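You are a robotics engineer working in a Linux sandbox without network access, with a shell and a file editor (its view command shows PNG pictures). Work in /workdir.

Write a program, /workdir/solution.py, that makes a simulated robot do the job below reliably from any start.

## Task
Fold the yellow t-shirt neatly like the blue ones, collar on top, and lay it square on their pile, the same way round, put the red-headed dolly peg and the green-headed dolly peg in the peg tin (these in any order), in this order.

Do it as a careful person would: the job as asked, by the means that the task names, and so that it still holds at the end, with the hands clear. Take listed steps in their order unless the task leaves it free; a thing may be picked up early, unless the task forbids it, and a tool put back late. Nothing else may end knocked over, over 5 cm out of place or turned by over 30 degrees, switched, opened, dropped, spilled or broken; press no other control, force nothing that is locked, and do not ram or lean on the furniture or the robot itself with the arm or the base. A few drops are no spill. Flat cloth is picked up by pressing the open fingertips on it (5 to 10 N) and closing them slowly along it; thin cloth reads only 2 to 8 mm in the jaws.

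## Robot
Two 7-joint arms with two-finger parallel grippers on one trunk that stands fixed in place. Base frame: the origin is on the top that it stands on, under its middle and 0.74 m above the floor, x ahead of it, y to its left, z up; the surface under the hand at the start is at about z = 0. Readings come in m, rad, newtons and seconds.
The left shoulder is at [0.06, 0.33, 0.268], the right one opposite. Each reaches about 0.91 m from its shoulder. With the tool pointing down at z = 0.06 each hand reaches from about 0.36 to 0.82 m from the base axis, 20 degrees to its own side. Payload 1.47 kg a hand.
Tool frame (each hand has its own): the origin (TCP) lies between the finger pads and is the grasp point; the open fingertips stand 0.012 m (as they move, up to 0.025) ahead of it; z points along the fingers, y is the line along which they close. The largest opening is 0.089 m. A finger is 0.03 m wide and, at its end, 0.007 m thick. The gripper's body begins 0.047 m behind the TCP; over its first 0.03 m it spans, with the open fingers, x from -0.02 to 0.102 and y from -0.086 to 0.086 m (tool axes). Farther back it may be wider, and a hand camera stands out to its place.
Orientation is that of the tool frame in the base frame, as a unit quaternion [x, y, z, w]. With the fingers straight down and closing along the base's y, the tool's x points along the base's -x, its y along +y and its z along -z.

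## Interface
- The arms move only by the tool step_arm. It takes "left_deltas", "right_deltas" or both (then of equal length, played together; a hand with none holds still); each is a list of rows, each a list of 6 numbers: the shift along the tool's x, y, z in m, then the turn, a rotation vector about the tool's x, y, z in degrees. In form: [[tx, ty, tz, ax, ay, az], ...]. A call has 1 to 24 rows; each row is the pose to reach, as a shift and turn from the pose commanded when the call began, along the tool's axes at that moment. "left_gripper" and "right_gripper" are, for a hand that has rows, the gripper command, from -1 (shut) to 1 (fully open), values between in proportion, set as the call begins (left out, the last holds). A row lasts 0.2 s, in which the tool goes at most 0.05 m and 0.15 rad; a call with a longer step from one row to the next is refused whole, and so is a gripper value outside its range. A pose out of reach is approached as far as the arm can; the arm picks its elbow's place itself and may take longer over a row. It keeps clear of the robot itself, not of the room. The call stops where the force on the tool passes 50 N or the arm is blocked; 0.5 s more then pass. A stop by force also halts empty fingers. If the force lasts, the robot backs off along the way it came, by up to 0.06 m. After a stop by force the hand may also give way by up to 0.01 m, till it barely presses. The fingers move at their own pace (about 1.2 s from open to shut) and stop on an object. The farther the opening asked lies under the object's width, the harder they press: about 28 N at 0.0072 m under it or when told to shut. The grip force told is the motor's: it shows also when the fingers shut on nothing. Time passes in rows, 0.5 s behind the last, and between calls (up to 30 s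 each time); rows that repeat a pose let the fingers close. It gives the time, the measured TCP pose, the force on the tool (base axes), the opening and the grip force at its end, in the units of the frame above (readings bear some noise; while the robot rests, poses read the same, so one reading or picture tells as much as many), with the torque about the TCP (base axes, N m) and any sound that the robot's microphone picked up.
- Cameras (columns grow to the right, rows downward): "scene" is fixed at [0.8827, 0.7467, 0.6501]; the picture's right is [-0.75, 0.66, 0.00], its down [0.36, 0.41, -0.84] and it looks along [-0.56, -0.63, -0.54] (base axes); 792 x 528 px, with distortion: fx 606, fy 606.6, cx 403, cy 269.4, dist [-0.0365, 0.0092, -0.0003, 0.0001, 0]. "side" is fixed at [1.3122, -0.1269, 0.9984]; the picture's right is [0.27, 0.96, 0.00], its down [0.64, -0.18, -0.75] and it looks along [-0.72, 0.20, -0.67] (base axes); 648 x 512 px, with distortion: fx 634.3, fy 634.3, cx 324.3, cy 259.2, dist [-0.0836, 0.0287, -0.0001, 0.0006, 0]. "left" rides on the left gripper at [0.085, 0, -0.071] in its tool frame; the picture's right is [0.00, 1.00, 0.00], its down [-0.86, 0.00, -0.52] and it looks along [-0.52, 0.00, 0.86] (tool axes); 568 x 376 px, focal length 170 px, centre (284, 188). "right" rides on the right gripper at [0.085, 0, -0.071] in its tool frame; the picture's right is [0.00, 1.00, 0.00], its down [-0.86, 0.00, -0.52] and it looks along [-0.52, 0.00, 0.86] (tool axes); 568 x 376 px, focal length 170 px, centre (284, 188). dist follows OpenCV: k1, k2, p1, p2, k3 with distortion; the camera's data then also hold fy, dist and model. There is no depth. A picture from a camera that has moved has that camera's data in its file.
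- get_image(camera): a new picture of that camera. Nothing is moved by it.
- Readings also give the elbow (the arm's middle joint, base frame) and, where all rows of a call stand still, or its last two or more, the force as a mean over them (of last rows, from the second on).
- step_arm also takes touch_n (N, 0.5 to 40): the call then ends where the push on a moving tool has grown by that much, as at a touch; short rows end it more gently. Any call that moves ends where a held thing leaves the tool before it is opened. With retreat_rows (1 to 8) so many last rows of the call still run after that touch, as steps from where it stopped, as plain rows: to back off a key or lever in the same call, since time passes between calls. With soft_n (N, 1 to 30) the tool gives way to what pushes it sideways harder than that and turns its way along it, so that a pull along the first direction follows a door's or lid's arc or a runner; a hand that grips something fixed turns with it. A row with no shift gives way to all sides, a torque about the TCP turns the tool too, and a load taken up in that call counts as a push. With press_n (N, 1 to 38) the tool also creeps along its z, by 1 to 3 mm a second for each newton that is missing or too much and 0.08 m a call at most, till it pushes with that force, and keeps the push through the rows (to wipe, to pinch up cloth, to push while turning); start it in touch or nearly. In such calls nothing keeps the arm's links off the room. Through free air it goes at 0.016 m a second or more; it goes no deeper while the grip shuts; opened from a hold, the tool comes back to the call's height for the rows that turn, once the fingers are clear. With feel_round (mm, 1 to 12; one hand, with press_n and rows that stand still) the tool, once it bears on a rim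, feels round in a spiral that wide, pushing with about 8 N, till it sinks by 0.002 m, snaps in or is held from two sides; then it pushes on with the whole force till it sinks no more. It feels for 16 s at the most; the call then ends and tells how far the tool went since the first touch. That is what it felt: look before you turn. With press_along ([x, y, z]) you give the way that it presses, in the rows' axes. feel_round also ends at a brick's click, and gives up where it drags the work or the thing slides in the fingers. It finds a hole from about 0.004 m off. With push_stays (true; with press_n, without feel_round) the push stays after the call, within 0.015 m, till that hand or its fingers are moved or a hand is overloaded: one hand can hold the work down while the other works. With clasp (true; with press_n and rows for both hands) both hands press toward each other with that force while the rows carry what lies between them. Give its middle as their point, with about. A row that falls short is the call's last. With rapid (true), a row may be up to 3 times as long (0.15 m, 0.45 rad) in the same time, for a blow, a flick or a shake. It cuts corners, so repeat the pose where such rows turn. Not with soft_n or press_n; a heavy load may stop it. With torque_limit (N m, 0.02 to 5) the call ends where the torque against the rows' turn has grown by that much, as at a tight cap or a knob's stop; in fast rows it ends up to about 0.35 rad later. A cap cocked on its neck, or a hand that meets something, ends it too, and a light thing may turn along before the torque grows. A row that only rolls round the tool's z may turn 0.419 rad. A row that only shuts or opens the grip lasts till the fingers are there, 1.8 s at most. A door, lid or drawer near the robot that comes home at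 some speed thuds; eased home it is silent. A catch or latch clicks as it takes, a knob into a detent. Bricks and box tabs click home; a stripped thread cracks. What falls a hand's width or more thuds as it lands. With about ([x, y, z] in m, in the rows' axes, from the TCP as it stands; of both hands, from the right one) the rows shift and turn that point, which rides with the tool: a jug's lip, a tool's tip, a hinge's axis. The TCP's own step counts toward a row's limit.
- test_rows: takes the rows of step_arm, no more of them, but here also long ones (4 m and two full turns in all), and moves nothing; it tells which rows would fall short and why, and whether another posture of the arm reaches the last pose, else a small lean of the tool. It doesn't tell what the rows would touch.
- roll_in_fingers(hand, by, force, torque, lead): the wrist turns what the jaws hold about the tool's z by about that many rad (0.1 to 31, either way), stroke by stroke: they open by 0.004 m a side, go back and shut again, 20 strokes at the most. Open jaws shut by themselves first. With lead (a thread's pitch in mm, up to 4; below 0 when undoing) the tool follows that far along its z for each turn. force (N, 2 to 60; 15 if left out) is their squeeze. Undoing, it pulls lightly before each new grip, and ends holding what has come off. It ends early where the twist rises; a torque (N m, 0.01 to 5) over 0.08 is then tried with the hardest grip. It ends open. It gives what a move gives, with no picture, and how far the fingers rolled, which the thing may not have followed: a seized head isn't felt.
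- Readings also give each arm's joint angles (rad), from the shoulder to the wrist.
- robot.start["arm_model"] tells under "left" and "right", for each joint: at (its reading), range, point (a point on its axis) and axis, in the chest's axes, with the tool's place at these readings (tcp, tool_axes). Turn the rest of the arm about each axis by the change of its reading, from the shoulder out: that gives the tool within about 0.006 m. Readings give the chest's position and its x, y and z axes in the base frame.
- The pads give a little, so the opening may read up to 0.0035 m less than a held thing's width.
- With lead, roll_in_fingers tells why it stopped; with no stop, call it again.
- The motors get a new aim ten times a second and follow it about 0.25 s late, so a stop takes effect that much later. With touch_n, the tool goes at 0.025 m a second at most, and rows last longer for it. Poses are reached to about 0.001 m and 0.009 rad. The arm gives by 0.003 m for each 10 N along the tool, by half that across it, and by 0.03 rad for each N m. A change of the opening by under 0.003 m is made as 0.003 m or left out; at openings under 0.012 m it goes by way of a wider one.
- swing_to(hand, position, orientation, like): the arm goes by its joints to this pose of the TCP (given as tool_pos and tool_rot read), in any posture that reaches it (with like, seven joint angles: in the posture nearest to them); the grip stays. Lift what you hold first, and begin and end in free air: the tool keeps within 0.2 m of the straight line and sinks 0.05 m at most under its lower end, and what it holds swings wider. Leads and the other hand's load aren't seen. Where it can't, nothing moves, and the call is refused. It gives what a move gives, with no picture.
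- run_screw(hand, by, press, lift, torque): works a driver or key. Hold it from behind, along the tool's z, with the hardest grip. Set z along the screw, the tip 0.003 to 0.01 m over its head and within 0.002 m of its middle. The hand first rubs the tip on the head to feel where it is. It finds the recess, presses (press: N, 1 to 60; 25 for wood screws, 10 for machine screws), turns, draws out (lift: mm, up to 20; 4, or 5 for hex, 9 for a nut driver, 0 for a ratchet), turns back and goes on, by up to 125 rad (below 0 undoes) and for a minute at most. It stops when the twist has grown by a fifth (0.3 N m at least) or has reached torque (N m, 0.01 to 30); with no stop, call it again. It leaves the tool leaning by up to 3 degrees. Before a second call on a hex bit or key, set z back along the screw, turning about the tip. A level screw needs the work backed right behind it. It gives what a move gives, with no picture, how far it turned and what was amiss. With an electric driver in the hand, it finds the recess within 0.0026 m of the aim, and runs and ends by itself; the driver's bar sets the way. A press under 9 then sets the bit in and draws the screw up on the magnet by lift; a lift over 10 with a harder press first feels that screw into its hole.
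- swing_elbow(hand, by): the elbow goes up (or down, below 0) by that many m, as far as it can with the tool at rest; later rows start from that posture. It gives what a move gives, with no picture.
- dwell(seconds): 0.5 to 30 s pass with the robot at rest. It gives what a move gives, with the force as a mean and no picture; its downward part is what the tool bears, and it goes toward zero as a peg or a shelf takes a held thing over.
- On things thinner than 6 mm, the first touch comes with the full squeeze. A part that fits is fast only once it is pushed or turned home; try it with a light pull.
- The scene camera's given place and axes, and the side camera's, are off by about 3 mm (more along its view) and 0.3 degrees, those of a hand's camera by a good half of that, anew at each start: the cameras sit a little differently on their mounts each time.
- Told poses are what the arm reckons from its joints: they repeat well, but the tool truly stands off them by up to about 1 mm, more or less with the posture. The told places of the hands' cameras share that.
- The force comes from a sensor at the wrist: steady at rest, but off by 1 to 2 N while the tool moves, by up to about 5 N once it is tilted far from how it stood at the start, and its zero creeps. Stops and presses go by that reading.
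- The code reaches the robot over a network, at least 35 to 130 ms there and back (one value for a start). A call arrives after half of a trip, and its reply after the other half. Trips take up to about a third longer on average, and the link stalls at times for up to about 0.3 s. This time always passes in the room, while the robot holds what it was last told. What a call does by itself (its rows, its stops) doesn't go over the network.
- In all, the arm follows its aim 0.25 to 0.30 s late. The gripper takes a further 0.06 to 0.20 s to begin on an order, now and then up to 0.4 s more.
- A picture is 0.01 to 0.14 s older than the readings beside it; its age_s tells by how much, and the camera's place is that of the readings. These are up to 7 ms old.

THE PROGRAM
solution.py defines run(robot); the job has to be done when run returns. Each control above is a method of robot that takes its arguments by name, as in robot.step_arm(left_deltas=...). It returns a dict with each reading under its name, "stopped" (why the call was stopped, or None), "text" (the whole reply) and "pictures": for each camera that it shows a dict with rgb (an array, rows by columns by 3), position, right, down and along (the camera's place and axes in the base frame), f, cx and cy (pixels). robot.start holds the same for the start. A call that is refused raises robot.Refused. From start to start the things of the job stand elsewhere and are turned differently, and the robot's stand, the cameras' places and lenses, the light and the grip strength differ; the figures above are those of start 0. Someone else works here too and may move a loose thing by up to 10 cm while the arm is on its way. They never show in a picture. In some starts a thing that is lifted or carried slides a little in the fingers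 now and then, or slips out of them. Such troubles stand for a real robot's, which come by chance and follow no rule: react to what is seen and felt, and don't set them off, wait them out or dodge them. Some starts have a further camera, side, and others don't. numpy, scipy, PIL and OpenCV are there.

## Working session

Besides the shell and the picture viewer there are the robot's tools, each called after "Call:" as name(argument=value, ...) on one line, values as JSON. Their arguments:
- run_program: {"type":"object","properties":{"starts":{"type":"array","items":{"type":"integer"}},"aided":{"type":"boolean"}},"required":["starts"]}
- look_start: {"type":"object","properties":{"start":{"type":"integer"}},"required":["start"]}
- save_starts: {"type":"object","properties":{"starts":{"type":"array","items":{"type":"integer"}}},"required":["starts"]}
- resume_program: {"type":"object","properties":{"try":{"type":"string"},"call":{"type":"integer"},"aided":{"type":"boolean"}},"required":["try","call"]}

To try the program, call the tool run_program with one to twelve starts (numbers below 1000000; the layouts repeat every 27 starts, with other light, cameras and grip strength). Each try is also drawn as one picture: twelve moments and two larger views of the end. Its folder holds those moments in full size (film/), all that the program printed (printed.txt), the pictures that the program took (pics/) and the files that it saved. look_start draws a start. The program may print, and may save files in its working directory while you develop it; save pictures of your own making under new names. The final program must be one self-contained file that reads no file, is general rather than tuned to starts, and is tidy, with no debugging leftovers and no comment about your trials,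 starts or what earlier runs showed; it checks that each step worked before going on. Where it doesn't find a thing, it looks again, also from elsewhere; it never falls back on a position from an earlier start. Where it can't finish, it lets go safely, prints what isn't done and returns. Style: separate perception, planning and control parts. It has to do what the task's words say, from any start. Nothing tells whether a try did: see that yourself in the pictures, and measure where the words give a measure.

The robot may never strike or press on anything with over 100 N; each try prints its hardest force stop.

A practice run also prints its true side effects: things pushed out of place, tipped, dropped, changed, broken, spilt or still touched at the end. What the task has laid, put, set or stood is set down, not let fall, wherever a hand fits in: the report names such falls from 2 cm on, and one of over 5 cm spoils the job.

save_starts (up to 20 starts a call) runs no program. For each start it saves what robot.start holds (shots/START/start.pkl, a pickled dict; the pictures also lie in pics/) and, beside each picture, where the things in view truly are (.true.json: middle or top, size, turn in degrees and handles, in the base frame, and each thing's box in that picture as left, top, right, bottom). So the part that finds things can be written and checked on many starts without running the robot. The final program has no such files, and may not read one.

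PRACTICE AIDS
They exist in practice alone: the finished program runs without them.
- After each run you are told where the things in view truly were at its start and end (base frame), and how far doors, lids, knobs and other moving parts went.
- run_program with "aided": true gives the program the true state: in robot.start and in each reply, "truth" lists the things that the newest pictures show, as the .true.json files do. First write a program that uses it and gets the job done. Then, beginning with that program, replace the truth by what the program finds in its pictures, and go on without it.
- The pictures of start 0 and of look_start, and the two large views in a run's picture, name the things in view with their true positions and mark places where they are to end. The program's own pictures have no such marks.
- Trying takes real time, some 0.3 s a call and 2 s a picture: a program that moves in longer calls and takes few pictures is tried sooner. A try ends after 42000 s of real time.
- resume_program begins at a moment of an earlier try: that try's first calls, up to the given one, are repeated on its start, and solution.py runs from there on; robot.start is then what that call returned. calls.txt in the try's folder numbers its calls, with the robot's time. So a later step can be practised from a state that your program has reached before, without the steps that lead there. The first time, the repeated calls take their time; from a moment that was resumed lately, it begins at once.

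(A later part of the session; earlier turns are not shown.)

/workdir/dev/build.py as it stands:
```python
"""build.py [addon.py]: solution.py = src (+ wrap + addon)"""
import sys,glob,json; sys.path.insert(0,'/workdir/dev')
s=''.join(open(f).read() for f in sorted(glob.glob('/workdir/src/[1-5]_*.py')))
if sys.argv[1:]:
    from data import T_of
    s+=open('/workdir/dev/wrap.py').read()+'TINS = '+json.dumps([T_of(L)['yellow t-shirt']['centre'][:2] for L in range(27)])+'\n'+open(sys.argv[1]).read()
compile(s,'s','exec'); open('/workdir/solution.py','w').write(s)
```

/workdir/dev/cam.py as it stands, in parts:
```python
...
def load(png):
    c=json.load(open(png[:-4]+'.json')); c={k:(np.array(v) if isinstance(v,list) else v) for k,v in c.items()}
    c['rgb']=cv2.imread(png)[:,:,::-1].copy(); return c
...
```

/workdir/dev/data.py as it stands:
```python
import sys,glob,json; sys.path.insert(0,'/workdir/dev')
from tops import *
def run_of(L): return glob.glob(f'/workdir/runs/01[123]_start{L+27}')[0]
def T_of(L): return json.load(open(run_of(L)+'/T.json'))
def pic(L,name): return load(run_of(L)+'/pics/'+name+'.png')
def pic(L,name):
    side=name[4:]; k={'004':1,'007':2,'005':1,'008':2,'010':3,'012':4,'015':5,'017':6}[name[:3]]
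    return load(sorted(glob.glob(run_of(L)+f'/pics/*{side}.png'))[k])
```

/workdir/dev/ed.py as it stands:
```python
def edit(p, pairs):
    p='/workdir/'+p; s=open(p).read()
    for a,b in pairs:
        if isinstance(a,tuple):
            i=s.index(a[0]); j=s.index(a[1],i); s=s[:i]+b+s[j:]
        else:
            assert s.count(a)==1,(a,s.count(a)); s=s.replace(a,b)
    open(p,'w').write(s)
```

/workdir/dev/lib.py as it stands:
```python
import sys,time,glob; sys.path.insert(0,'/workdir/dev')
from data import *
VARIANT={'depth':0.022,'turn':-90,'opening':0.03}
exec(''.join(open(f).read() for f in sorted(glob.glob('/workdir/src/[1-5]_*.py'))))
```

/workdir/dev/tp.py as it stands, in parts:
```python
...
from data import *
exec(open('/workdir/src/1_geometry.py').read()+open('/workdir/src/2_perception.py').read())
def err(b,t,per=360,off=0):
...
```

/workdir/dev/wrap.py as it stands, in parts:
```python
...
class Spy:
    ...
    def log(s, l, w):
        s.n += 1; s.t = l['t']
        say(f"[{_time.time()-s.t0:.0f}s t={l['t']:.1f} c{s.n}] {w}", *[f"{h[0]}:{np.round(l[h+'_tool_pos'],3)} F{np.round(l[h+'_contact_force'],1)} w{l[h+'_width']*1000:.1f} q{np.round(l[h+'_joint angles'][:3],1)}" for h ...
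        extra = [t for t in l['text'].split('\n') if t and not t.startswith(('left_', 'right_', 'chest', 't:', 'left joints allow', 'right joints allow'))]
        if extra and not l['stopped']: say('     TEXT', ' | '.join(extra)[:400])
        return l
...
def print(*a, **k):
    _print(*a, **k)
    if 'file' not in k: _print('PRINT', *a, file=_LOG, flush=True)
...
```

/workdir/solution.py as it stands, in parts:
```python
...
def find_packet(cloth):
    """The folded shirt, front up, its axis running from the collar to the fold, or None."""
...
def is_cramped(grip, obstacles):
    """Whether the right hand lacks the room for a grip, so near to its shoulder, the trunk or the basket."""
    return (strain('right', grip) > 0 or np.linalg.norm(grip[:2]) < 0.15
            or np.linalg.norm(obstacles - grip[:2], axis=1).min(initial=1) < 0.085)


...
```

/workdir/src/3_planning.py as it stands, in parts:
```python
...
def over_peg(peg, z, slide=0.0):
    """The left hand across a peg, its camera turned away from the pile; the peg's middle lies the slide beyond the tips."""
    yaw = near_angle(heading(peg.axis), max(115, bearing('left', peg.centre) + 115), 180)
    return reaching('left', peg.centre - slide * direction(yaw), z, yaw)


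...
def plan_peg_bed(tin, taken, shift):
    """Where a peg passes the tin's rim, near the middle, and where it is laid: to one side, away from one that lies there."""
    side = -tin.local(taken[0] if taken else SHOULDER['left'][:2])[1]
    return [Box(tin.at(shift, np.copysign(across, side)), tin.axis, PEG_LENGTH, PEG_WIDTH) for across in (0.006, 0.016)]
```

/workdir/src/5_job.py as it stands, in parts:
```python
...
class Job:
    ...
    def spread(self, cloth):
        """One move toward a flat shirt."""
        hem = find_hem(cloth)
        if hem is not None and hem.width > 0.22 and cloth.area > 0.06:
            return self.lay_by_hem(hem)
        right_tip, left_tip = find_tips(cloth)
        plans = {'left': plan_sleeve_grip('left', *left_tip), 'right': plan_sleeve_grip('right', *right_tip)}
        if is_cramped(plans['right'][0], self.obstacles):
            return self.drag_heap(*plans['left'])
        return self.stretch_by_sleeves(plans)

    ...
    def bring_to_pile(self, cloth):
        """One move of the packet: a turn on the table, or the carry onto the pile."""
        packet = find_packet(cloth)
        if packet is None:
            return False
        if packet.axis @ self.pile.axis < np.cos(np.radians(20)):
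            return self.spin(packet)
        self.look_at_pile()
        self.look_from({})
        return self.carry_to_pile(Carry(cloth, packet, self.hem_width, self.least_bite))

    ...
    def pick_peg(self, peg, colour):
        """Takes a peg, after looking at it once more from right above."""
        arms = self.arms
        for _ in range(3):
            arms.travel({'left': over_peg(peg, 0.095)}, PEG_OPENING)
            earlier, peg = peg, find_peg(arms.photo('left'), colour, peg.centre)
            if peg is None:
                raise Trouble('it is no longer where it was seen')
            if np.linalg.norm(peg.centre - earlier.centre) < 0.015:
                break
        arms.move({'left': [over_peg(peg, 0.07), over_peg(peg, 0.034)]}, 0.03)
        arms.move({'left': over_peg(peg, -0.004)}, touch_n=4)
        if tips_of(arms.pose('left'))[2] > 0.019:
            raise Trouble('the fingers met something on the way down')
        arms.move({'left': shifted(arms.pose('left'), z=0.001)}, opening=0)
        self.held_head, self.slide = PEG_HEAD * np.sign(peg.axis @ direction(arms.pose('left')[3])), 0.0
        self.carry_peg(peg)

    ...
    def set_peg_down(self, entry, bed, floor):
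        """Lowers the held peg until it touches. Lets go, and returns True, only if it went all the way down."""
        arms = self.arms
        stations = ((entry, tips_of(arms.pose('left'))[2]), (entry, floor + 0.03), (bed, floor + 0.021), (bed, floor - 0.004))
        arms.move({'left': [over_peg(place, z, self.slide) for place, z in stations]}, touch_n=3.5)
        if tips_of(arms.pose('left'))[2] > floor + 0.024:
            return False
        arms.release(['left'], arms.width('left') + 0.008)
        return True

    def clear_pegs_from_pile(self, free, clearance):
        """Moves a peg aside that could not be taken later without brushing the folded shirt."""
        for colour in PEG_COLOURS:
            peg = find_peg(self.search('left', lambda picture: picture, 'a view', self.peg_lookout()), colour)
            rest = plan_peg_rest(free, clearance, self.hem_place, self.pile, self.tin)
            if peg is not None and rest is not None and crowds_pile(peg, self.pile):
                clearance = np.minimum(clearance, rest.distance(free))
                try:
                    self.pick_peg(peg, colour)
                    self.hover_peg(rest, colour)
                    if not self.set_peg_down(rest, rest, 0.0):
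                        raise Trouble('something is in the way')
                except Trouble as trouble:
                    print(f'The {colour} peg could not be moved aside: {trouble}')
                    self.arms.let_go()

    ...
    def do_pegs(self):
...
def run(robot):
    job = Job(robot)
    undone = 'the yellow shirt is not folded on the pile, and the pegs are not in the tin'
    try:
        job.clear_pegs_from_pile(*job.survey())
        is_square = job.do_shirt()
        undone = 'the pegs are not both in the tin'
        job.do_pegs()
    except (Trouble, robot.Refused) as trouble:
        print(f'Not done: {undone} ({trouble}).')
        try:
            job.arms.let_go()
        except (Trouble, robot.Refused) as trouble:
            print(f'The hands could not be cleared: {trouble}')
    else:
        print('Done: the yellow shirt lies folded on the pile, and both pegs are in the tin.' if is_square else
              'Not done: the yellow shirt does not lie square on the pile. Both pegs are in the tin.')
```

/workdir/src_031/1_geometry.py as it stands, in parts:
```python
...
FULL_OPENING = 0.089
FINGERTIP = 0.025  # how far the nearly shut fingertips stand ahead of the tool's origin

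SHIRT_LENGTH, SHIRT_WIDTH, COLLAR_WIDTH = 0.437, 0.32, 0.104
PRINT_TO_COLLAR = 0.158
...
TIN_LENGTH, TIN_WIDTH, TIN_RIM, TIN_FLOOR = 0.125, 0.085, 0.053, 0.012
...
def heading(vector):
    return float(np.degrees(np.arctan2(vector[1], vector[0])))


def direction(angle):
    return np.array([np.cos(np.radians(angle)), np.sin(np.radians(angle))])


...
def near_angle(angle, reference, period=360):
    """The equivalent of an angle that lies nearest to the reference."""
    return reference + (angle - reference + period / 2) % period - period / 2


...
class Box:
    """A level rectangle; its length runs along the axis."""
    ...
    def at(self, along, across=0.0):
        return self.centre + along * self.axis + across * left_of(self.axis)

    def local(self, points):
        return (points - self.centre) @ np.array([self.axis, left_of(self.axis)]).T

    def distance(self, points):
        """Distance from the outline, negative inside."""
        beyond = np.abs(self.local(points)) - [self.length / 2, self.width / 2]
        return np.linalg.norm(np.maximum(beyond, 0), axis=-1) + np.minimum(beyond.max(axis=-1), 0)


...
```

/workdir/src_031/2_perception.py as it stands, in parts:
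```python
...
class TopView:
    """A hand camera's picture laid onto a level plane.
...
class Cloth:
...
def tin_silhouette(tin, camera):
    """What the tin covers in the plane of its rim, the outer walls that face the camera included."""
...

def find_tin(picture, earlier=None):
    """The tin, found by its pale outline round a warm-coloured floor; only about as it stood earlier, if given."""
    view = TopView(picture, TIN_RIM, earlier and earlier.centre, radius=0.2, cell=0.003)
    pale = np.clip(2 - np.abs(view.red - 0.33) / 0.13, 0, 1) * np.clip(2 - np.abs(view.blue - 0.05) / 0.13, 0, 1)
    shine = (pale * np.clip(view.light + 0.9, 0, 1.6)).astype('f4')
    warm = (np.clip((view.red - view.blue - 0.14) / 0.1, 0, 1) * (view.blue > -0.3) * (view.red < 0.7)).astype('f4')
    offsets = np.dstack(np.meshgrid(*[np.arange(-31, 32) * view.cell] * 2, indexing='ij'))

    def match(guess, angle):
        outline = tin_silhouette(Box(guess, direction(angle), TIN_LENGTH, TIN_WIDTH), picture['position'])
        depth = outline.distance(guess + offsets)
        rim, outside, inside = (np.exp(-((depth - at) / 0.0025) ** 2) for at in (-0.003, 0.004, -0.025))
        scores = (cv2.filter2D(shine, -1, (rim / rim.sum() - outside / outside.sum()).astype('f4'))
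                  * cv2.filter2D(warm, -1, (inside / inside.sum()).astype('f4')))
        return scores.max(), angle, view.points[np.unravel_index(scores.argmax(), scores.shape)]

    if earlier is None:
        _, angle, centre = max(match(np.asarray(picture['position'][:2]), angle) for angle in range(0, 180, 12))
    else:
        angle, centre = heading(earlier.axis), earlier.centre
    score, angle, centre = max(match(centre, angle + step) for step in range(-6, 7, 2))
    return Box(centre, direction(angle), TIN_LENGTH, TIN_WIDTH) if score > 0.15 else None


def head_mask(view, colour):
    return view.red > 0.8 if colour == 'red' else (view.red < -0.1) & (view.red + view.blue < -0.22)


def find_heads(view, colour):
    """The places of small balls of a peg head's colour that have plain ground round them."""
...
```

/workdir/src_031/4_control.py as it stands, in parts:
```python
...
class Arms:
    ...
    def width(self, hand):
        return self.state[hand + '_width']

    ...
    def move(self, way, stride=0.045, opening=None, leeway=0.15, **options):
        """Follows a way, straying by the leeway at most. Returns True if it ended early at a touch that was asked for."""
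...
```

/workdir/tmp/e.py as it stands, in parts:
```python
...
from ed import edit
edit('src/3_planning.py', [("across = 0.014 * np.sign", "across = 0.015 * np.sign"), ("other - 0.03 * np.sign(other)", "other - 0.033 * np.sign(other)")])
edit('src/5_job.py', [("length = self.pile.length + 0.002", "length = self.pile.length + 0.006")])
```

```bash
cd /workdir && cat > dev/tinset.py <<'EOF'
"""photos(run) -> list of (png, truth dict so far, names of finders called, where)"""
import sys,re,glob,ast; sys.path.insert(0,'/workdir/dev')
def photos(run):
    files=[f for f in sorted(glob.glob(run+'/pics/*.png')) if '/000_' not in f]
    out=[]; T={}; where=''
    for l in open(run+'/log.txt'):
        if l.startswith('['): where=l.split('] ')[1].split()[0]
        m=re.match(r'\s+truth (.*?) (\{.*)',l)
        if m: T[m[1]]=ast.literal_eval(m[2])
        elif ' photo ' in l: out.append([files[len(out)] if len(out)<len(files) else None,dict(T),[],where])
        elif re.match(r'\s+(find_|heads_)',l): out[-1][2].append(l.split()[0])
    return out
EOF
cat > tmp/t1.py <<'EOF'
import sys; sys.path.insert(0,'/workdir/dev')
from lib import *
from tinset import photos
from multiprocessing import Pool
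def scoremap(picture, mode):
    view = TopView(picture, TIN_RIM, None, radius=0.2, cell=0.003)
    pale = np.clip(2 - np.abs(view.red - 0.33) / 0.13, 0, 1) * np.clip(2 - np.abs(view.blue - 0.05) / 0.13, 0, 1)
    shine = (pale * np.clip(view.light + 0.9, 0, 1.6)).astype('f4')
    lim={0:-0.3,1:-0.3,2:-0.45,3:-0.45}[mode]
    warm = (np.clip((view.red - view.blue - 0.14) / 0.1, 0, 1) * (view.blue > lim) * (view.red < (0.7 if mode<2 else .85))).astype('f4')
    offsets = np.dstack(np.meshgrid(*[np.arange(-31, 32) * view.cell] * 2, indexing='ij'))
    res=[]
    for angle in range(0,180,6):
        guess=np.asarray(picture['position'][:2])
        outline = tin_silhouette(Box(guess, direction(angle), TIN_LENGTH, TIN_WIDTH), picture['position'])
        depth = outline.distance(guess + offsets)
        rim, outside, inside = (np.exp(-((depth - at) / 0.0025) ** 2) for at in (-0.003, 0.004, -0.025))
        if mode%2: inside=(depth<-0.012)*1.
        a=cv2.filter2D(shine, -1, (rim / rim.sum() - outside / outside.sum()).astype('f4')); b=cv2.filter2D(warm, -1, (inside / inside.sum()).astype('f4'))
        res.append((angle,a*b,a,b))
    return view,res
def one(p):
    f,T,names,where=p; t=T['peg tin']; pic=load(f); s=f[14:26]+f[-13:-9]
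    n=sum(np.linalg.norm(np.array(T[k]['centre'][:2])-t['centre'][:2])<.04 for k in T if 'dolly' in k); s+=f' n{n}'
    for mode in (0,1,3):
        view,res=scoremap(pic,mode); near=np.linalg.norm(view.points-t['centre'][:2],axis=-1)<.015
        good=max((S[near].max(),a[near].max(),b[near].max()) for an,S,a,b in res if abs(near_angle(an-t['yaw'],0,180))<8)
        bad=max(S[~near].max() if abs(near_angle(an-t['yaw'],0,180))<30 else S.max() for an,S,a,b in res)
        s+=' | %.2f (%.2f %.2f) bad %.2f'%(*good,bad)
    return s
if __name__=='__main__':
    P=[p for r in sorted(glob.glob('/workdir/runs/03[12]_*')) for p in photos(r) if 'find_tin' in p[2] and 'find_held_head' not in p[2] or 'find_pile' in p[2] and 'swing' in p[3]]
    P=[p for p in P if 'left' in p[0]]
    for s in Pool().map(one,P): print(s)
EOF
nproc; python3 tmp/t1.py
```

```text
2
031_start108/007 n0 | 0.63 (0.63 1.00) bad 0.35 | 0.59 (0.63 0.99) bad 0.31 | 0.59 (0.63 0.99) bad 0.31
031_start108/011 n0 | 0.66 (0.69 0.99) bad 0.41 | 0.61 (0.69 0.96) bad 0.34 | 0.61 (0.69 0.96) bad 0.34
031_start108/029 n1 | 0.60 (0.65 1.00) bad 0.34 | 0.56 (0.65 0.95) bad 0.30 | 0.56 (0.65 0.96) bad 0.30
031_start108/046 n2 | 0.60 (0.63 0.99) bad 0.35 | 0.54 (0.63 0.94) bad 0.28 | 0.54 (0.63 0.95) bad 0.28
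031_start111/007 n0 | 0.34 (0.47 1.00) bad 0.54 | 0.35 (0.47 0.90) bad 0.54 | 0.35 (0.47 0.90) bad 0.54
031_start111/027 n0 | 0.59 (0.59 1.00) bad 0.40 | 0.59 (0.59 1.00) bad 0.37 | 0.59 (0.59 1.00) bad 0.37
031_start111/044 n1 | 0.50 (0.53 1.00) bad 0.40 | 0.52 (0.53 0.98) bad 0.39 | 0.52 (0.53 0.99) bad 0.39
031_start111/056 n1 | 0.50 (0.52 1.00) bad 0.41 | 0.51 (0.52 0.98) bad 0.40 | 0.51 (0.52 0.99) bad 0.40
031_start111/074 n2 | 0.45 (0.48 1.00) bad 0.42 | 0.46 (0.48 0.97) bad 0.39 | 0.46 (0.48 0.98) bad 0.39
031_start119/009 n0 | 0.64 (0.65 0.99) bad 0.40 | 0.62 (0.65 0.99) bad 0.38 | 0.62 (0.65 0.99) bad 0.38
031_start119/014 n0 | 0.82 (0.82 1.00) bad 0.42 | 0.76 (0.82 1.00) bad 0.39 | 0.76 (0.82 1.00) bad 0.39
031_start119/026 n0 | 0.80 (0.81 1.00) bad 0.69 | 0.74 (0.81 0.99) bad 0.68 | 0.74 (0.81 0.99) bad 0.68
031_start119/043 n1 | 0.72 (0.75 1.00) bad 0.44 | 0.68 (0.75 0.98) bad 0.42 | 0.68 (0.75 0.98) bad 0.42
031_start119/060 n2 | 0.70 (0.71 1.00) bad 0.65 | 0.64 (0.71 0.95) bad 0.60 | 0.65 (0.71 0.97) bad 0.60
031_start122/007 n0 | 0.59 (0.59 1.00) bad 0.50 | 0.59 (0.59 1.00) bad 0.50 | 0.59 (0.59 1.00) bad 0.50
031_start122/011 n0 | 0.66 (0.66 1.00) bad 0.52 | 0.64 (0.66 1.00) bad 0.52 | 0.64 (0.66 1.00) bad 0.52
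031_start122/029 n1 | 0.61 (0.65 0.99) bad 0.50 | 0.61 (0.65 0.97) bad 0.50 | 0.62 (0.65 0.99) bad 0.50
031_start122/046 n2 | 0.59 (0.59 1.00) bad 0.50 | 0.56 (0.60 0.96) bad 0.50 | 0.57 (0.60 0.97) bad 0.50
031_start124/007 n0 | 0.58 (0.62 1.00) bad 0.37 | 0.55 (0.62 0.97) bad 0.32 | 0.55 (0.62 0.97) bad 0.32
031_start124/011 n0 | 0.74 (0.75 1.00) bad 0.42 | 0.67 (0.75 1.00) bad 0.37 | 0.67 (0.75 1.00) bad 0.37
031_start124/028 n0 | 0.27 (0.42 0.82) bad 0.22 | 0.29 (0.42 0.74) bad 0.22 | 0.34 (0.42 0.85) bad 0.26
031_start124/037 n1 | 0.65 (0.71 0.99) bad 0.37 | 0.62 (0.71 0.96) bad 0.35 | 0.63 (0.71 0.98) bad 0.35
031_start124/054 n2 | 0.62 (0.66 1.00) bad 0.35 | 0.57 (0.66 0.94) bad 0.31 | 0.59 (0.66 0.97) bad 0.32
031_start127/007 n0 | 0.63 (0.64 1.00) bad 0.35 | 0.61 (0.64 0.99) bad 0.34 | 0.61 (0.64 0.99) bad 0.34
031_start127/011 n0 | 0.72 (0.75 0.98) bad 0.42 | 0.70 (0.75 0.97) bad 0.37 | 0.70 (0.75 0.97) bad 0.37
031_start127/029 n1 | 0.62 (0.67 0.98) bad 0.34 | 0.60 (0.67 0.95) bad 0.31 | 0.61 (0.67 0.96) bad 0.32
031_start127/047 n2 | 0.62 (0.67 1.00) bad 0.33 | 0.61 (0.67 0.95) bad 0.29 | 0.62 (0.67 0.96) bad 0.30
031_start129/007 n0 | 0.63 (0.63 1.00) bad 0.43 | 0.62 (0.63 1.00) bad 0.43 | 0.62 (0.63 1.00) bad 0.43
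031_start129/011 n0 | 0.65 (0.65 1.00) bad 0.47 | 0.60 (0.65 0.99) bad 0.47 | 0.60 (0.65 0.99) bad 0.47
031_start129/029 n1 | 0.59 (0.61 1.00) bad 0.46 | 0.57 (0.63 0.97) bad 0.45 | 0.57 (0.63 0.98) bad 0.45
031_start129/046 n2 | 0.57 (0.59 1.00) bad 0.46 | 0.52 (0.59 0.94) bad 0.46 | 0.53 (0.59 0.96) bad 0.46
031_start99//007 n0 | 0.71 (0.71 1.00) bad 0.47 | 0.70 (0.71 1.00) bad 0.46 | 0.70 (0.71 1.00) bad 0.46
031_start99//011 n0 | 0.73 (0.73 1.00) bad 0.48 | 0.70 (0.73 1.00) bad 0.47 | 0.70 (0.73 1.00) bad 0.47
031_start99//023 n0 | 0.71 (0.71 1.00) bad 0.58 | 0.68 (0.71 1.00) bad 0.57 | 0.68 (0.71 1.00) bad 0.57
031_start99//040 n1 | 0.66 (0.71 1.00) bad 0.58 | 0.66 (0.71 0.98) bad 0.57 | 0.66 (0.71 0.99) bad 0.57
031_start99//057 n2 | 0.68 (0.73 1.00) bad 0.53 | 0.67 (0.73 0.96) bad 0.51 | 0.69 (0.73 0.98) bad 0.51
032_start108/007 n0 | 0.63 (0.63 1.00) bad 0.35 | 0.59 (0.63 0.99) bad 0.31 | 0.59 (0.63 0.99) bad 0.31
032_start108/011 n0 | 0.68 (0.70 0.99) bad 0.40 | 0.62 (0.70 0.97) bad 0.34 | 0.62 (0.70 0.97) bad 0.34
032_start108/029 n1 | 0.62 (0.68 1.00) bad 0.35 | 0.59 (0.68 0.95) bad 0.30 | 0.59 (0.68 0.95) bad 0.30
032_start108/047 n2 | 0.59 (0.61 0.99) bad 0.33 | 0.55 (0.61 0.95) bad 0.29 | 0.55 (0.61 0.96) bad 0.29
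032_start111/007 n0 | 0.34 (0.47 0.99) bad 0.54 | 0.34 (0.47 0.89) bad 0.54 | 0.34 (0.47 0.89) bad 0.54
032_start111/027 n0 | 0.59 (0.59 1.00) bad 0.42 | 0.59 (0.59 1.00) bad 0.41 | 0.59 (0.59 1.00) bad 0.41
032_start111/044 n1 | 0.52 (0.55 1.00) bad 0.41 | 0.54 (0.55 0.99) bad 0.38 | 0.54 (0.55 0.99) bad 0.38
032_start111/057 n1 | 0.53 (0.55 1.00) bad 0.43 | 0.54 (0.55 0.98) bad 0.40 | 0.54 (0.55 0.99) bad 0.40
032_start111/074 n2 | 0.48 (0.49 1.00) bad 0.42 | 0.47 (0.49 0.98) bad 0.37 | 0.48 (0.49 0.98) bad 0.37
032_start111/089 n2 | 0.40 (0.42 1.00) bad 0.41 | 0.40 (0.42 0.96) bad 0.40 | 0.40 (0.42 0.96) bad 0.40
032_start111/099 n2 | 0.42 (0.43 1.00) bad 0.30 | 0.41 (0.43 0.97) bad 0.29 | 0.41 (0.43 0.97) bad 0.30
032_start114/007 n0 | 0.71 (0.71 1.00) bad 0.48 | 0.70 (0.71 1.00) bad 0.48 | 0.70 (0.71 1.00) bad 0.48
032_start114/011 n0 | 0.86 (0.86 1.00) bad 0.50 | 0.81 (0.86 1.00) bad 0.50 | 0.81 (0.86 1.00) bad 0.50
032_start114/028 n1 | 0.73 (0.82 0.99) bad 0.53 | 0.75 (0.82 0.96) bad 0.53 | 0.77 (0.82 0.98) bad 0.53
032_start114/046 n2 | 0.74 (0.79 1.00) bad 0.58 | 0.71 (0.79 0.93) bad 0.58 | 0.73 (0.79 0.96) bad 0.58
032_start119/009 n0 | 0.64 (0.65 0.99) bad 0.40 | 0.62 (0.65 0.99) bad 0.38 | 0.62 (0.65 0.99) bad 0.38
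032_start119/014 n0 | 0.82 (0.82 1.00) bad 0.42 | 0.76 (0.82 1.00) bad 0.39 | 0.76 (0.82 1.00) bad 0.39
032_start119/031 n1 | 0.72 (0.77 1.00) bad 0.43 | 0.69 (0.77 0.97) bad 0.42 | 0.70 (0.77 0.98) bad 0.42
032_start119/048 n2 | 0.72 (0.74 1.00) bad 0.67 | 0.65 (0.74 0.95) bad 0.63 | 0.66 (0.74 0.96) bad 0.63
032_start120/007 n0 | 0.55 (0.55 1.00) bad 0.50 | 0.53 (0.55 1.00) bad 0.50 | 0.53 (0.55 1.00) bad 0.50
032_start120/011 n0 | 0.79 (0.79 1.00) bad 0.52 | 0.79 (0.79 1.00) bad 0.52 | 0.79 (0.79 1.00) bad 0.52
032_start120/028 n1 | 0.62 (0.73 1.00) bad 0.49 | 0.70 (0.73 1.00) bad 0.49 | 0.72 (0.73 1.00) bad 0.49
032_start120/046 n2 | 0.70 (0.73 0.99) bad 0.51 | 0.69 (0.73 0.97) bad 0.51 | 0.71 (0.73 0.99) bad 0.51
032_start124/007 n0 | 0.57 (0.62 1.00) bad 0.37 | 0.54 (0.62 0.97) bad 0.32 | 0.54 (0.62 0.97) bad 0.32
032_start124/011 n0 | 0.74 (0.74 1.00) bad 0.42 | 0.67 (0.74 1.00) bad 0.37 | 0.67 (0.74 1.00) bad 0.37
032_start124/028 n1 | 0.62 (0.69 0.98) bad 0.36 | 0.63 (0.69 0.96) bad 0.35 | 0.64 (0.69 0.98) bad 0.35
032_start124/045 n2 | 0.63 (0.66 1.00) bad 0.32 | 0.57 (0.66 0.93) bad 0.29 | 0.59 (0.66 0.96) bad 0.30
032_start131/007 n0 | 0.63 (0.63 1.00) bad 0.49 | 0.62 (0.63 1.00) bad 0.49 | 0.62 (0.63 1.00) bad 0.49
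032_start131/027 n0 | 0.78 (0.78 1.00) bad 0.51 | 0.78 (0.78 1.00) bad 0.51 | 0.78 (0.78 1.00) bad 0.51
032_start131/044 n1 | 0.66 (0.72 1.00) bad 0.53 | 0.70 (0.72 0.99) bad 0.53 | 0.71 (0.72 1.00) bad 0.53
032_start131/057 n1 | 0.71 (0.77 1.00) bad 0.51 | 0.75 (0.77 0.99) bad 0.51 | 0.76 (0.77 1.00) bad 0.51
032_start131/074 n2 | 0.73 (0.75 1.00) bad 0.52 | 0.71 (0.75 0.98) bad 0.52 | 0.73 (0.75 0.98) bad 0.52
032_start99//007 n0 | 0.73 (0.73 1.00) bad 0.48 | 0.71 (0.73 1.00) bad 0.46 | 0.71 (0.73 1.00) bad 0.46
032_start99//011 n0 | 0.72 (0.72 1.00) bad 0.50 | 0.69 (0.72 1.00) bad 0.49 | 0.69 (0.72 1.00) bad 0.49
032_start99//028 n1 | 0.66 (0.70 0.98) bad 0.58 | 0.63 (0.69 0.96) bad 0.57 | 0.65 (0.69 0.98) bad 0.57
032_start99//045 n2 | 0.68 (0.69 1.00) bad 0.46 | 0.64 (0.69 0.96) bad 0.46 | 0.65 (0.69 0.98) bad 0.46
```

```bash
cd /workdir && cat > tmp/t2.py <<'EOF'
import sys; sys.path.insert(0,'/workdir/dev'); sys.path.insert(0,'/workdir/tmp')
from t1 import *
ims=[]
for r,k in (('032_start111','074'),('032_start119','048'),('032_start99','028'),('032_start120','007'),('032_start111','007'),('031_start124','028')):
    p=[p for p in photos('/workdir/runs/'+r) if '/'+k+'_' in p[0]][0]; f,T,_,_=p; t=T['peg tin']; pic=load(f)
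    view,res=scoremap(pic,0); near=np.linalg.norm(view.points-t['centre'][:2],axis=-1)<.015
    best=max(((np.where(near,0,S) if abs(near_angle(an-t['yaw'],0,180))<30 else S) for an,S,a,b in res),key=np.max)
    an=max(res,key=lambda r:(np.where(near,0,r[1]) if abs(near_angle(r[0]-t['yaw'],0,180))<30 else r[1]).max())[0]
    c=view.points[np.unravel_index(best.argmax(),best.shape)]
    im=np.ascontiguousarray(pic['rgb'].copy()); B=Box(c,direction(an),TIN_LENGTH,TIN_WIDTH)
    def px(q):
        d=np.append(q,TIN_RIM)-pic['position']; z=d@pic['along']; return int(pic['f']*(d@pic['right'])/z+pic['cx']),int(pic['f']*(d@pic['down'])/z+pic['cy'])
    cv2.polylines(im,[np.array([px(B.at(a*.0625,b*.0425)) for a,b in((1,1),(1,-1),(-1,-1),(-1,1))])],True,(255,0,255),1)
    ims.append(im)
from PIL import Image
Image.fromarray(np.vstack([np.hstack(ims[i:i+2]) for i in (0,2,4)])).save('tmp/a.png')
EOF
python3 tmp/t2.py
```

```text
(no output)
```

View /workdir/tmp/a.png

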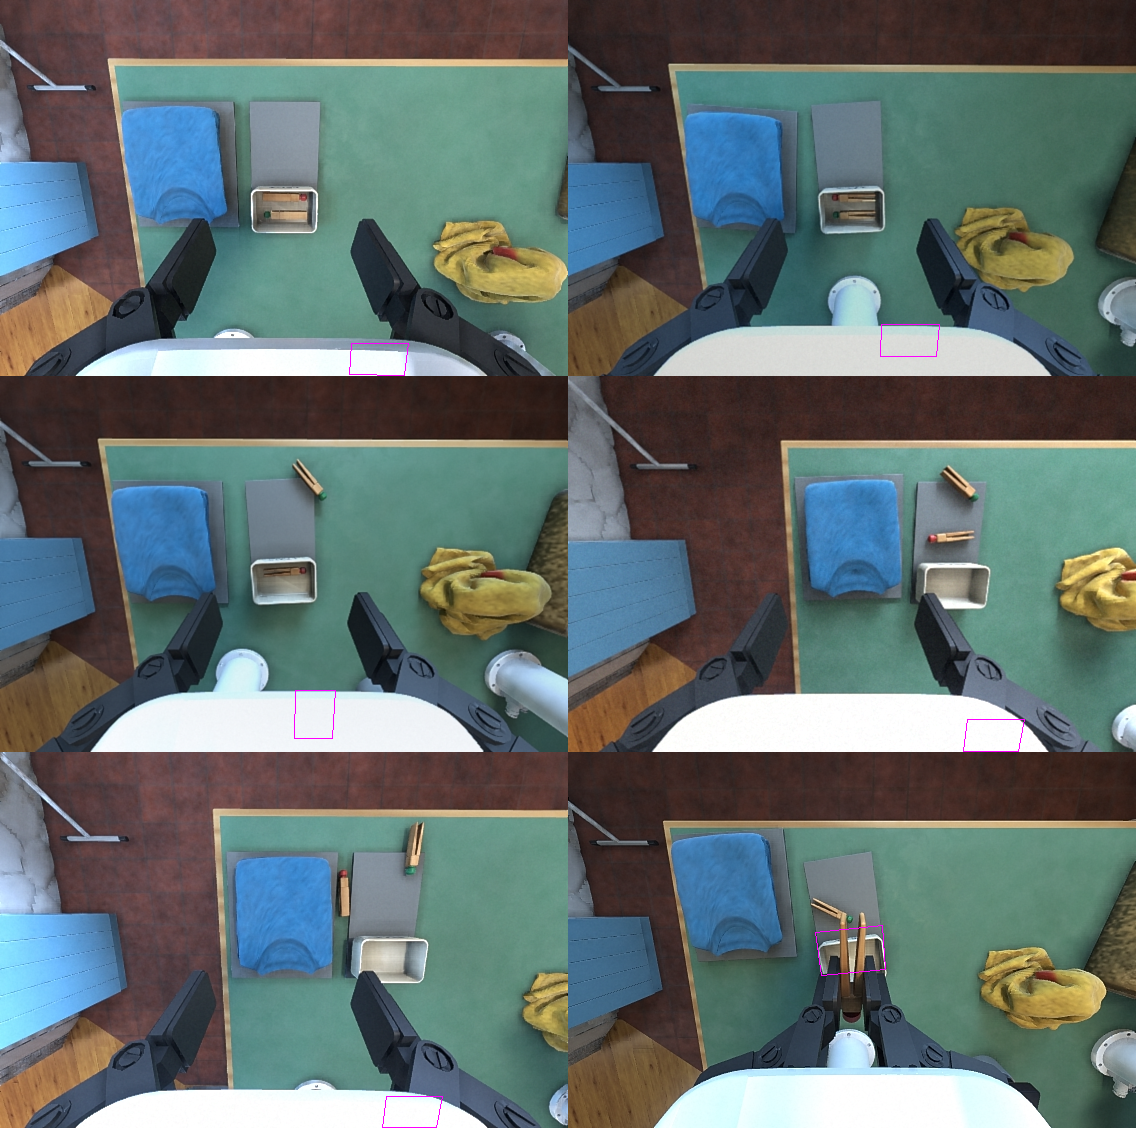

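```bash
cd /workdir && cat > tmp/t3.py <<'EOF'
import sys; sys.path.insert(0,'/workdir/dev')
from lib import *
from tinset import photos
from multiprocessing import Pool
def scoremap(picture, around=None, angles=range(0,180,6)):
    picture=dict(picture,rgb=picture['rgb'][:310])
    view = TopView(picture, TIN_RIM, around, radius=0.2, cell=0.003)
    pale = np.clip(2 - np.abs(view.red - 0.33) / 0.13, 0, 1) * np.clip(2 - np.abs(view.blue - 0.05) / 0.13, 0, 1)
    shine = (pale * np.clip(view.light + 0.9, 0, 1.6)).astype('f4')
    warm = (np.clip((view.red - view.blue - 0.14) / 0.1, 0, 1) * (view.blue > -0.3) * (view.red < 0.7)).astype('f4')
    offsets = np.dstack(np.meshgrid(*[np.arange(-31, 32) * view.cell] * 2, indexing='ij'))
    res=[]
    for angle in angles:
        guess=np.asarray(picture['position'][:2]) if around is None else around
        outline = tin_silhouette(Box(guess, direction(angle), TIN_LENGTH, TIN_WIDTH), picture['position'])
        depth = outline.distance(guess + offsets)
        rim, outside, inside = (np.exp(-((depth - at) / 0.0025) ** 2) for at in (-0.003, 0.004, -0.025))
        b=cv2.filter2D(warm, -1, (inside / inside.sum()).astype('f4'))
        along,across=np.moveaxis(outline.local(guess+offsets)/[outline.length,outline.width],-1,0)
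        sides=[along>abs(across),-along>abs(across),across>abs(along),-across>abs(along)]
        c=np.array([cv2.filter2D(shine, -1, (rim*m / (rim*m).sum() - outside*m / (outside*m).sum()).astype('f4')) for m in sides])
        a=cv2.filter2D(shine, -1, (rim / rim.sum() - outside / outside.sum()).astype('f4'))
        res.append((angle,[a*b, np.prod(np.maximum(c,.03),axis=0)**.25*b, np.prod(np.maximum(c,.1),axis=0)**.25*b]))
    return view,res
def one(p):
    f,T,names,where=p; t=T['peg tin']; pic=load(f); s=f[14:26]+f[-13:-9]
    n=sum(np.linalg.norm(np.array(T[k]['centre'][:2])-t['centre'][:2])<.04 for k in T if 'dolly' in k); s+=f' n{n}'
    view,res=scoremap(pic); near=np.linalg.norm(view.points-t['centre'][:2],axis=-1)<.015
    for mode in (0,1,2):
        good=max(S[mode][near].max() for an,S in res if abs(near_angle(an-t['yaw'],0,180))<8)
        bad=max(S[mode][~near].max() if abs(near_angle(an-t['yaw'],0,180))<30 else S[mode].max() for an,S in res)
        s+=' | %.2f bad %.2f'%(good,bad)
    return s
if __name__=='__main__':
    P=[p for r in sorted(glob.glob('/workdir/runs/03[12]_*')) for p in photos(r) if 'find_tin' in p[2] and 'find_held_head' not in p[2] and ('032' in r or '122' in r or '12' in r[-3:]) or 'swing' in p[3] and '032' in r]
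    P=[p for p in P if 'left' in p[0]]
    for s in Pool().map(one,P): print(s)
EOF
time python3 tmp/t3.py
```

```text
031_start122/007 n0 | 0.59 bad 0.35 | 0.55 bad 0.23 | 0.55 bad 0.26
031_start122/011 n0 | 0.66 bad 0.37 | 0.64 bad 0.26 | 0.64 bad 0.27
031_start122/029 n1 | 0.61 bad 0.35 | 0.58 bad 0.24 | 0.58 bad 0.26
031_start122/046 n2 | 0.59 bad 0.30 | 0.60 bad 0.18 | 0.60 bad 0.25
031_start124/007 n0 | 0.59 bad 0.37 | 0.55 bad 0.29 | 0.55 bad 0.29
031_start124/011 n0 | 0.74 bad 0.42 | 0.71 bad 0.27 | 0.71 bad 0.33
031_start124/028 n0 | 0.27 bad 0.22 | 0.23 bad 0.14 | 0.23 bad 0.20
031_start124/037 n1 | 0.65 bad 0.36 | 0.61 bad 0.26 | 0.61 bad 0.29
031_start124/054 n2 | 0.62 bad 0.35 | 0.59 bad 0.21 | 0.59 bad 0.27
031_start127/007 n0 | 0.63 bad 0.35 | 0.62 bad 0.29 | 0.62 bad 0.29
031_start127/011 n0 | 0.72 bad 0.42 | 0.71 bad 0.26 | 0.71 bad 0.35
031_start127/029 n1 | 0.62 bad 0.34 | 0.60 bad 0.25 | 0.60 bad 0.29
031_start127/047 n2 | 0.61 bad 0.32 | 0.62 bad 0.21 | 0.62 bad 0.28
031_start129/007 n0 | 0.62 bad 0.32 | 0.61 bad 0.24 | 0.61 bad 0.24
031_start129/011 n0 | 0.64 bad 0.37 | 0.63 bad 0.26 | 0.63 bad 0.31
031_start129/029 n1 | 0.58 bad 0.33 | 0.57 bad 0.22 | 0.57 bad 0.27
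031_start129/046 n2 | 0.56 bad 0.31 | 0.52 bad 0.19 | 0.52 bad 0.26
032_start108/004 n0 | 0.36 bad 0.23 | 0.35 bad 0.16 | 0.35 bad 0.19
032_start108/007 n0 | 0.63 bad 0.35 | 0.63 bad 0.25 | 0.63 bad 0.30
032_start108/011 n0 | 0.67 bad 0.40 | 0.66 bad 0.24 | 0.66 bad 0.32
032_start108/029 n1 | 0.62 bad 0.35 | 0.61 bad 0.24 | 0.61 bad 0.29
032_start108/047 n2 | 0.59 bad 0.33 | 0.60 bad 0.22 | 0.60 bad 0.29
032_start111/004 n0 | 0.41 bad 0.29 | 0.33 bad 0.24 | 0.33 bad 0.25
032_start111/007 n0 | 0.34 bad 0.28 | 0.27 bad 0.20 | 0.28 bad 0.26
032_start111/027 n0 | 0.59 bad 0.36 | 0.58 bad 0.21 | 0.58 bad 0.28
032_start111/044 n1 | 0.52 bad 0.33 | 0.50 bad 0.19 | 0.50 bad 0.26
032_start111/057 n1 | 0.53 bad 0.34 | 0.52 bad 0.20 | 0.52 bad 0.26
032_start111/074 n2 | 0.48 bad 0.35 | 0.40 bad 0.21 | 0.43 bad 0.28
032_start111/089 n2 | 0.39 bad 0.31 | 0.37 bad 0.18 | 0.41 bad 0.24
032_start111/099 n2 | 0.41 bad 0.29 | 0.33 bad 0.16 | 0.40 bad 0.22
032_start114/004 n0 | 0.67 bad 0.51 | 0.64 bad 0.33 | 0.64 bad 0.39
032_start114/007 n0 | 0.71 bad 0.46 | 0.70 bad 0.24 | 0.70 bad 0.32
032_start114/011 n0 | 0.86 bad 0.43 | 0.86 bad 0.29 | 0.86 bad 0.31
032_start114/028 n1 | 0.73 bad 0.58 | 0.74 bad 0.31 | 0.74 bad 0.41
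032_start114/046 n2 | 0.73 bad 0.45 | 0.75 bad 0.24 | 0.75 bad 0.33
032_start119/004 n0 | 0.69 bad 0.40 | 0.68 bad 0.27 | 0.68 bad 0.30
032_start119/009 n0 | 0.64 bad 0.37 | 0.62 bad 0.27 | 0.62 bad 0.28
032_start119/014 n0 | 0.81 bad 0.42 | 0.80 bad 0.26 | 0.80 bad 0.33
032_start119/031 n1 | 0.71 bad 0.38 | 0.71 bad 0.23 | 0.71 bad 0.29
032_start119/048 n2 | 0.72 bad 0.37 | 0.68 bad 0.20 | 0.68 bad 0.28
032_start120/004 n0 | 0.68 bad 0.44 | 0.61 bad 0.28 | 0.61 bad 0.34
032_start120/007 n0 | 0.54 bad 0.36 | 0.50 bad 0.29 | 0.50 bad 0.29
032_start120/011 n0 | 0.78 bad 0.44 | 0.79 bad 0.27 | 0.79 bad 0.30
032_start120/028 n1 | 0.61 bad 0.35 | 0.58 bad 0.20 | 0.58 bad 0.27
032_start120/046 n2 | 0.69 bad 0.34 | 0.65 bad 0.19 | 0.65 bad 0.26
032_start124/004 n0 | 0.71 bad 0.41 | 0.69 bad 0.29 | 0.69 bad 0.31
032_start124/007 n0 | 0.58 bad 0.37 | 0.54 bad 0.29 | 0.54 bad 0.29
032_start124/011 n0 | 0.73 bad 0.42 | 0.70 bad 0.26 | 0.70 bad 0.33
032_start124/028 n1 | 0.61 bad 0.35 | 0.62 bad 0.24 | 0.62 bad 0.27
032_start124/045 n2 | 0.63 bad 0.32 | 0.60 bad 0.21 | 0.60 bad 0.26
032_start131/004 n0 | 0.64 bad 0.41 | 0.58 bad 0.24 | 0.58 bad 0.32
032_start131/007 n0 | 0.62 bad 0.39 | 0.61 bad 0.26 | 0.61 bad 0.29
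032_start131/027 n0 | 0.77 bad 0.40 | 0.79 bad 0.25 | 0.79 bad 0.32
032_start131/044 n1 | 0.65 bad 0.35 | 0.66 bad 0.23 | 0.66 bad 0.29
032_start131/057 n1 | 0.71 bad 0.37 | 0.72 bad 0.23 | 0.72 bad 0.29
032_start131/074 n2 | 0.72 bad 0.37 | 0.72 bad 0.19 | 0.72 bad 0.26
032_start99//004 n0 | 0.66 bad 0.41 | 0.67 bad 0.30 | 0.67 bad 0.31
032_start99//007 n0 | 0.72 bad 0.42 | 0.71 bad 0.26 | 0.71 bad 0.31
032_start99//011 n0 | 0.72 bad 0.40 | 0.73 bad 0.26 | 0.73 bad 0.32
032_start99//028 n1 | 0.66 bad 0.36 | 0.62 bad 0.23 | 0.62 bad 0.28
032_start99//045 n2 | 0.68 bad 0.34 | 0.68 bad 0.20 | 0.68 bad 0.27
real	0m26.729s
user	0m49.567s
sys	0m0.894s
```

```bash
cd /workdir && cat > tmp/e1.py <<'EOF'
import sys; sys.path.insert(0,'dev')
from ed import edit
edit('src/2_perception.py', [(('def find_tin(', 'def head_mask('), '''def find_tin(picture, earlier=None):
    """The tin, found by four pale sides round a warm-coloured floor; only about as it stood earlier, if given."""
    above_hand = dict(picture, rgb=picture['rgb'][:GRIPPER_ROW])
    view = TopView(above_hand, TIN_RIM, earlier and earlier.centre, radius=0.2, cell=0.003)
    pale = np.clip(2 - np.abs(view.red - 0.33) / 0.13, 0, 1) * np.clip(2 - np.abs(view.blue - 0.05) / 0.13, 0, 1)
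    shine = (pale * np.clip(view.light + 0.9, 0, 1.6)).astype('f4')
    warm = (np.clip((view.red - view.blue - 0.14) / 0.1, 0, 1) * (view.blue > -0.3) * (view.red < 0.7)).astype('f4')
    offsets = np.dstack(np.meshgrid(*[np.arange(-31, 32) * view.cell] * 2, indexing='ij'))

    def match(guess, angle):
        outline = tin_silhouette(Box(guess, direction(angle), TIN_LENGTH, TIN_WIDTH), picture['position'])
        depth = outline.distance(guess + offsets)
        rim, outside, inside = (np.exp(-((depth - at) / 0.0025) ** 2) for at in (-0.003, 0.004, -0.025))
        along, across = np.moveaxis(outline.local(guess + offsets) / [outline.length, outline.width], -1, 0)
        scores = cv2.filter2D(warm, -1, inside / inside.sum())
        for side in (along > abs(across), -along > abs(across), across > abs(along), -across > abs(along)):
            contrast = cv2.filter2D(shine, -1, side * (rim / rim[side].sum() - outside / outside[side].sum()))
            scores *= np.maximum(contrast, 0.03) ** 0.25
        return scores.max(), angle, view.points[np.unravel_index(scores.argmax(), scores.shape)]

    if earlier is None:
        _, angle, centre = max(match(np.asarray(picture['position'][:2]), angle) for angle in range(0, 180, 6))
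    else:
        angle, centre = heading(earlier.axis), earlier.centre
    score, angle, centre = max(match(centre, angle + step) for step in range(-6, 7, 2))
    return Box(centre, direction(angle), TIN_LENGTH, TIN_WIDTH) if score > 0.15 else None


''')])
edit('src/1_geometry.py', [("ahead of the tool's origin\n", "ahead of the tool's origin\nGRIPPER_ROW = 310  # below this row, a hand camera's picture shows the gripper's white body\n")])
edit('src/3_planning.py', [("for across in (0.006, 0.016)]", "for across in (0.006, 0.015)]")])
edit('src/5_job.py', [("arms.width('left') + 0.008", "arms.width('left') + 0.006"),
 ("""        arms.move({'left': [over_peg(peg, 0.07), over_peg(peg, 0.034)]}, 0.03)
        arms.move({'left': over_peg(peg, -0.004)}, touch_n=4)
""","""        arms.move({'left': over_peg(peg, 0.07)}, 0.03)
        arms.move({'left': [over_peg(peg, 0.034), over_peg(peg, -0.004)]}, touch_n=4)
"""),
 ("""        self.pick_peg(peg, colour)
        # If the peg""","""        if self.tin.distance(peg.centre) < -0.015:
            return
        self.pick_peg(peg, colour)
        # If the peg""")])
EOF
python3 tmp/e1.py && cat > tmp/t4.py <<'EOF'
import sys,re; sys.path.insert(0,'/workdir/dev')
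from lib import *
from tinset import photos
from multiprocessing import Pool
src=open('/workdir/src/2_perception.py').read()
exec(src[src.index('def find_tin('):src.index('def head_mask(')].replace("return Box(centre, direction(angle), TIN_LENGTH, TIN_WIDTH) if score > 0.15 else None","return Box(centre, direction(angle), TIN_LENGTH, TIN_WIDTH), score").replace('find_tin','ft'))
def one(p):
    f,T,names,where=p; t=T['peg tin']; pic=load(f); held='find_held_head' in names; t0=time.process_time()
    b,s=ft(pic,Box(np.array(t['centre'][:2]),direction(t['yaw']),0,0) if held else None)
    return f[14:26]+f[-13:-9],held,s,1000*(b.centre-t['centre'][:2]),near_angle(heading(b.axis)-t['yaw'],0,180),time.process_time()-t0
if __name__=='__main__':
    P=[p for r in sorted(glob.glob('/workdir/runs/'+sys.argv[1])) for p in photos(r) if ('find_tin' in p[2] or 'swing' in p[3]) and 'left' in p[0]]
    R=Pool().map(one,P)
    for held in (False,True):
        Q=[r for r in R if r[1]==held]; print('held',held,len(Q),'score pct',np.percentile([r[2] for r in Q],[0,5,25,50,100]).round(2),'cpu',max(r[5] for r in Q))
        for r in Q:
            if np.abs(r[3]).max()>5 or abs(r[4])>3 or r[2]<.25: print('  ',r[0],'%.2f'%r[2],r[3].round(),r[4])
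EOF
python3 tmp/t4.py '03[12]_*'
```

```text
held False 88 score pct [0.19 0.36 0.57 0.67 0.97] cpu 0.826108629
   031_start111/004 0.47 [ 5. -3.] 0.0
   031_start111/007 0.49 [-1. -6.] -2.0
   031_start124/007 0.19 [2. 4.] -1.0
   031_start124/028 0.20 [5. 1.] 3.0
   031_start127/004 0.48 [ 2. -6.] 0.0
   031_start129/004 0.43 [5. 1.] -1.0
   032_start111/004 0.46 [ 5. -3.] 0.0
   032_start124/007 0.20 [5. 1.] -9.0
held True 32 score pct [0.16 0.19 0.22 0.25 0.36] cpu 0.04442484999999863
   031_start108/024 0.24 [ 4. -8.] -2.0
   031_start108/041 0.25 [ 4. -5.] -2.0
   031_start111/039 0.16 [ 1. -2.] 2.0
   031_start111/069 0.22 [4. 1.] -2.0
   031_start122/024 0.25 [ 1. -5.] 0.0
   031_start122/041 0.26 [-2. -5.] 0.0
   031_start124/023 0.23 [ 1. -5.] 0.0
   031_start127/024 0.20 [-2. -8.] 0.0
   031_start127/042 0.29 [-2. -8.] 2.0
   031_start129/024 0.22 [ 4. -2.] 0.0
   032_start108/023 0.20 [ 4. -8.] 0.0
   032_start111/039 0.18 [ 1. -2.] 0.0
   032_start111/069 0.19 [ 4. -2.] -2.0
   032_start114/023 0.25 [ 4. -8.] 0.0
   032_start114/041 0.22 [ 4. -8.] 0.0
   032_start119/026 0.23 [ 1. -8.] 2.000000000000014
   032_start119/043 0.25 [ 1. -8.] 0.0
   032_start120/023 0.29 [ 1. -5.] -2.0
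   032_start124/023 0.25 [ 1. -5.] 0.0
   032_start124/040 0.22 [ 4. -5.] 2.0
   032_start131/039 0.30 [ 1. -5.] 0.0
   032_start131/069 0.25 [ 1. -8.] 0.0
```

```bash
cd /workdir && cat > tmp/e1.py <<'EOF'
import sys; sys.path.insert(0,'dev')
from ed import edit
edit('src/5_job.py', [("""        packet = find_packet(cloth)
        return packet is not None and self.pile.distance(packet.centre) < 0
""","""        return self.pile.distance(cloth.points.mean(axis=0)) < 0
"""),
("""        if is_cramped(plans['right'][0], self.obstacles):
""","""        if any(thing.distance(grip[:2]) < 0.01 for grip, _ in plans.values() for thing in (self.pile, self.tin)):
            return False
        if is_cramped(plans['right'][0], self.obstacles):
"""),
("""        job.do_pegs()
    except (Trouble, robot.Refused) as trouble:""","""        job.do_pegs()
    except (Trouble, robot.Refused, ValueError) as trouble:""")])
EOF
python3 tmp/e1.py && python3 dev/build.py && python3 -m pyflakes solution.py 2>&1 | head; python3 -c "import ast;ast.parse(open('solution.py').read())"; wc -l solution.py; cp solution.py sol_033.py
```

```text
python3.13: No module named pyflakes
1373 solution.py
```

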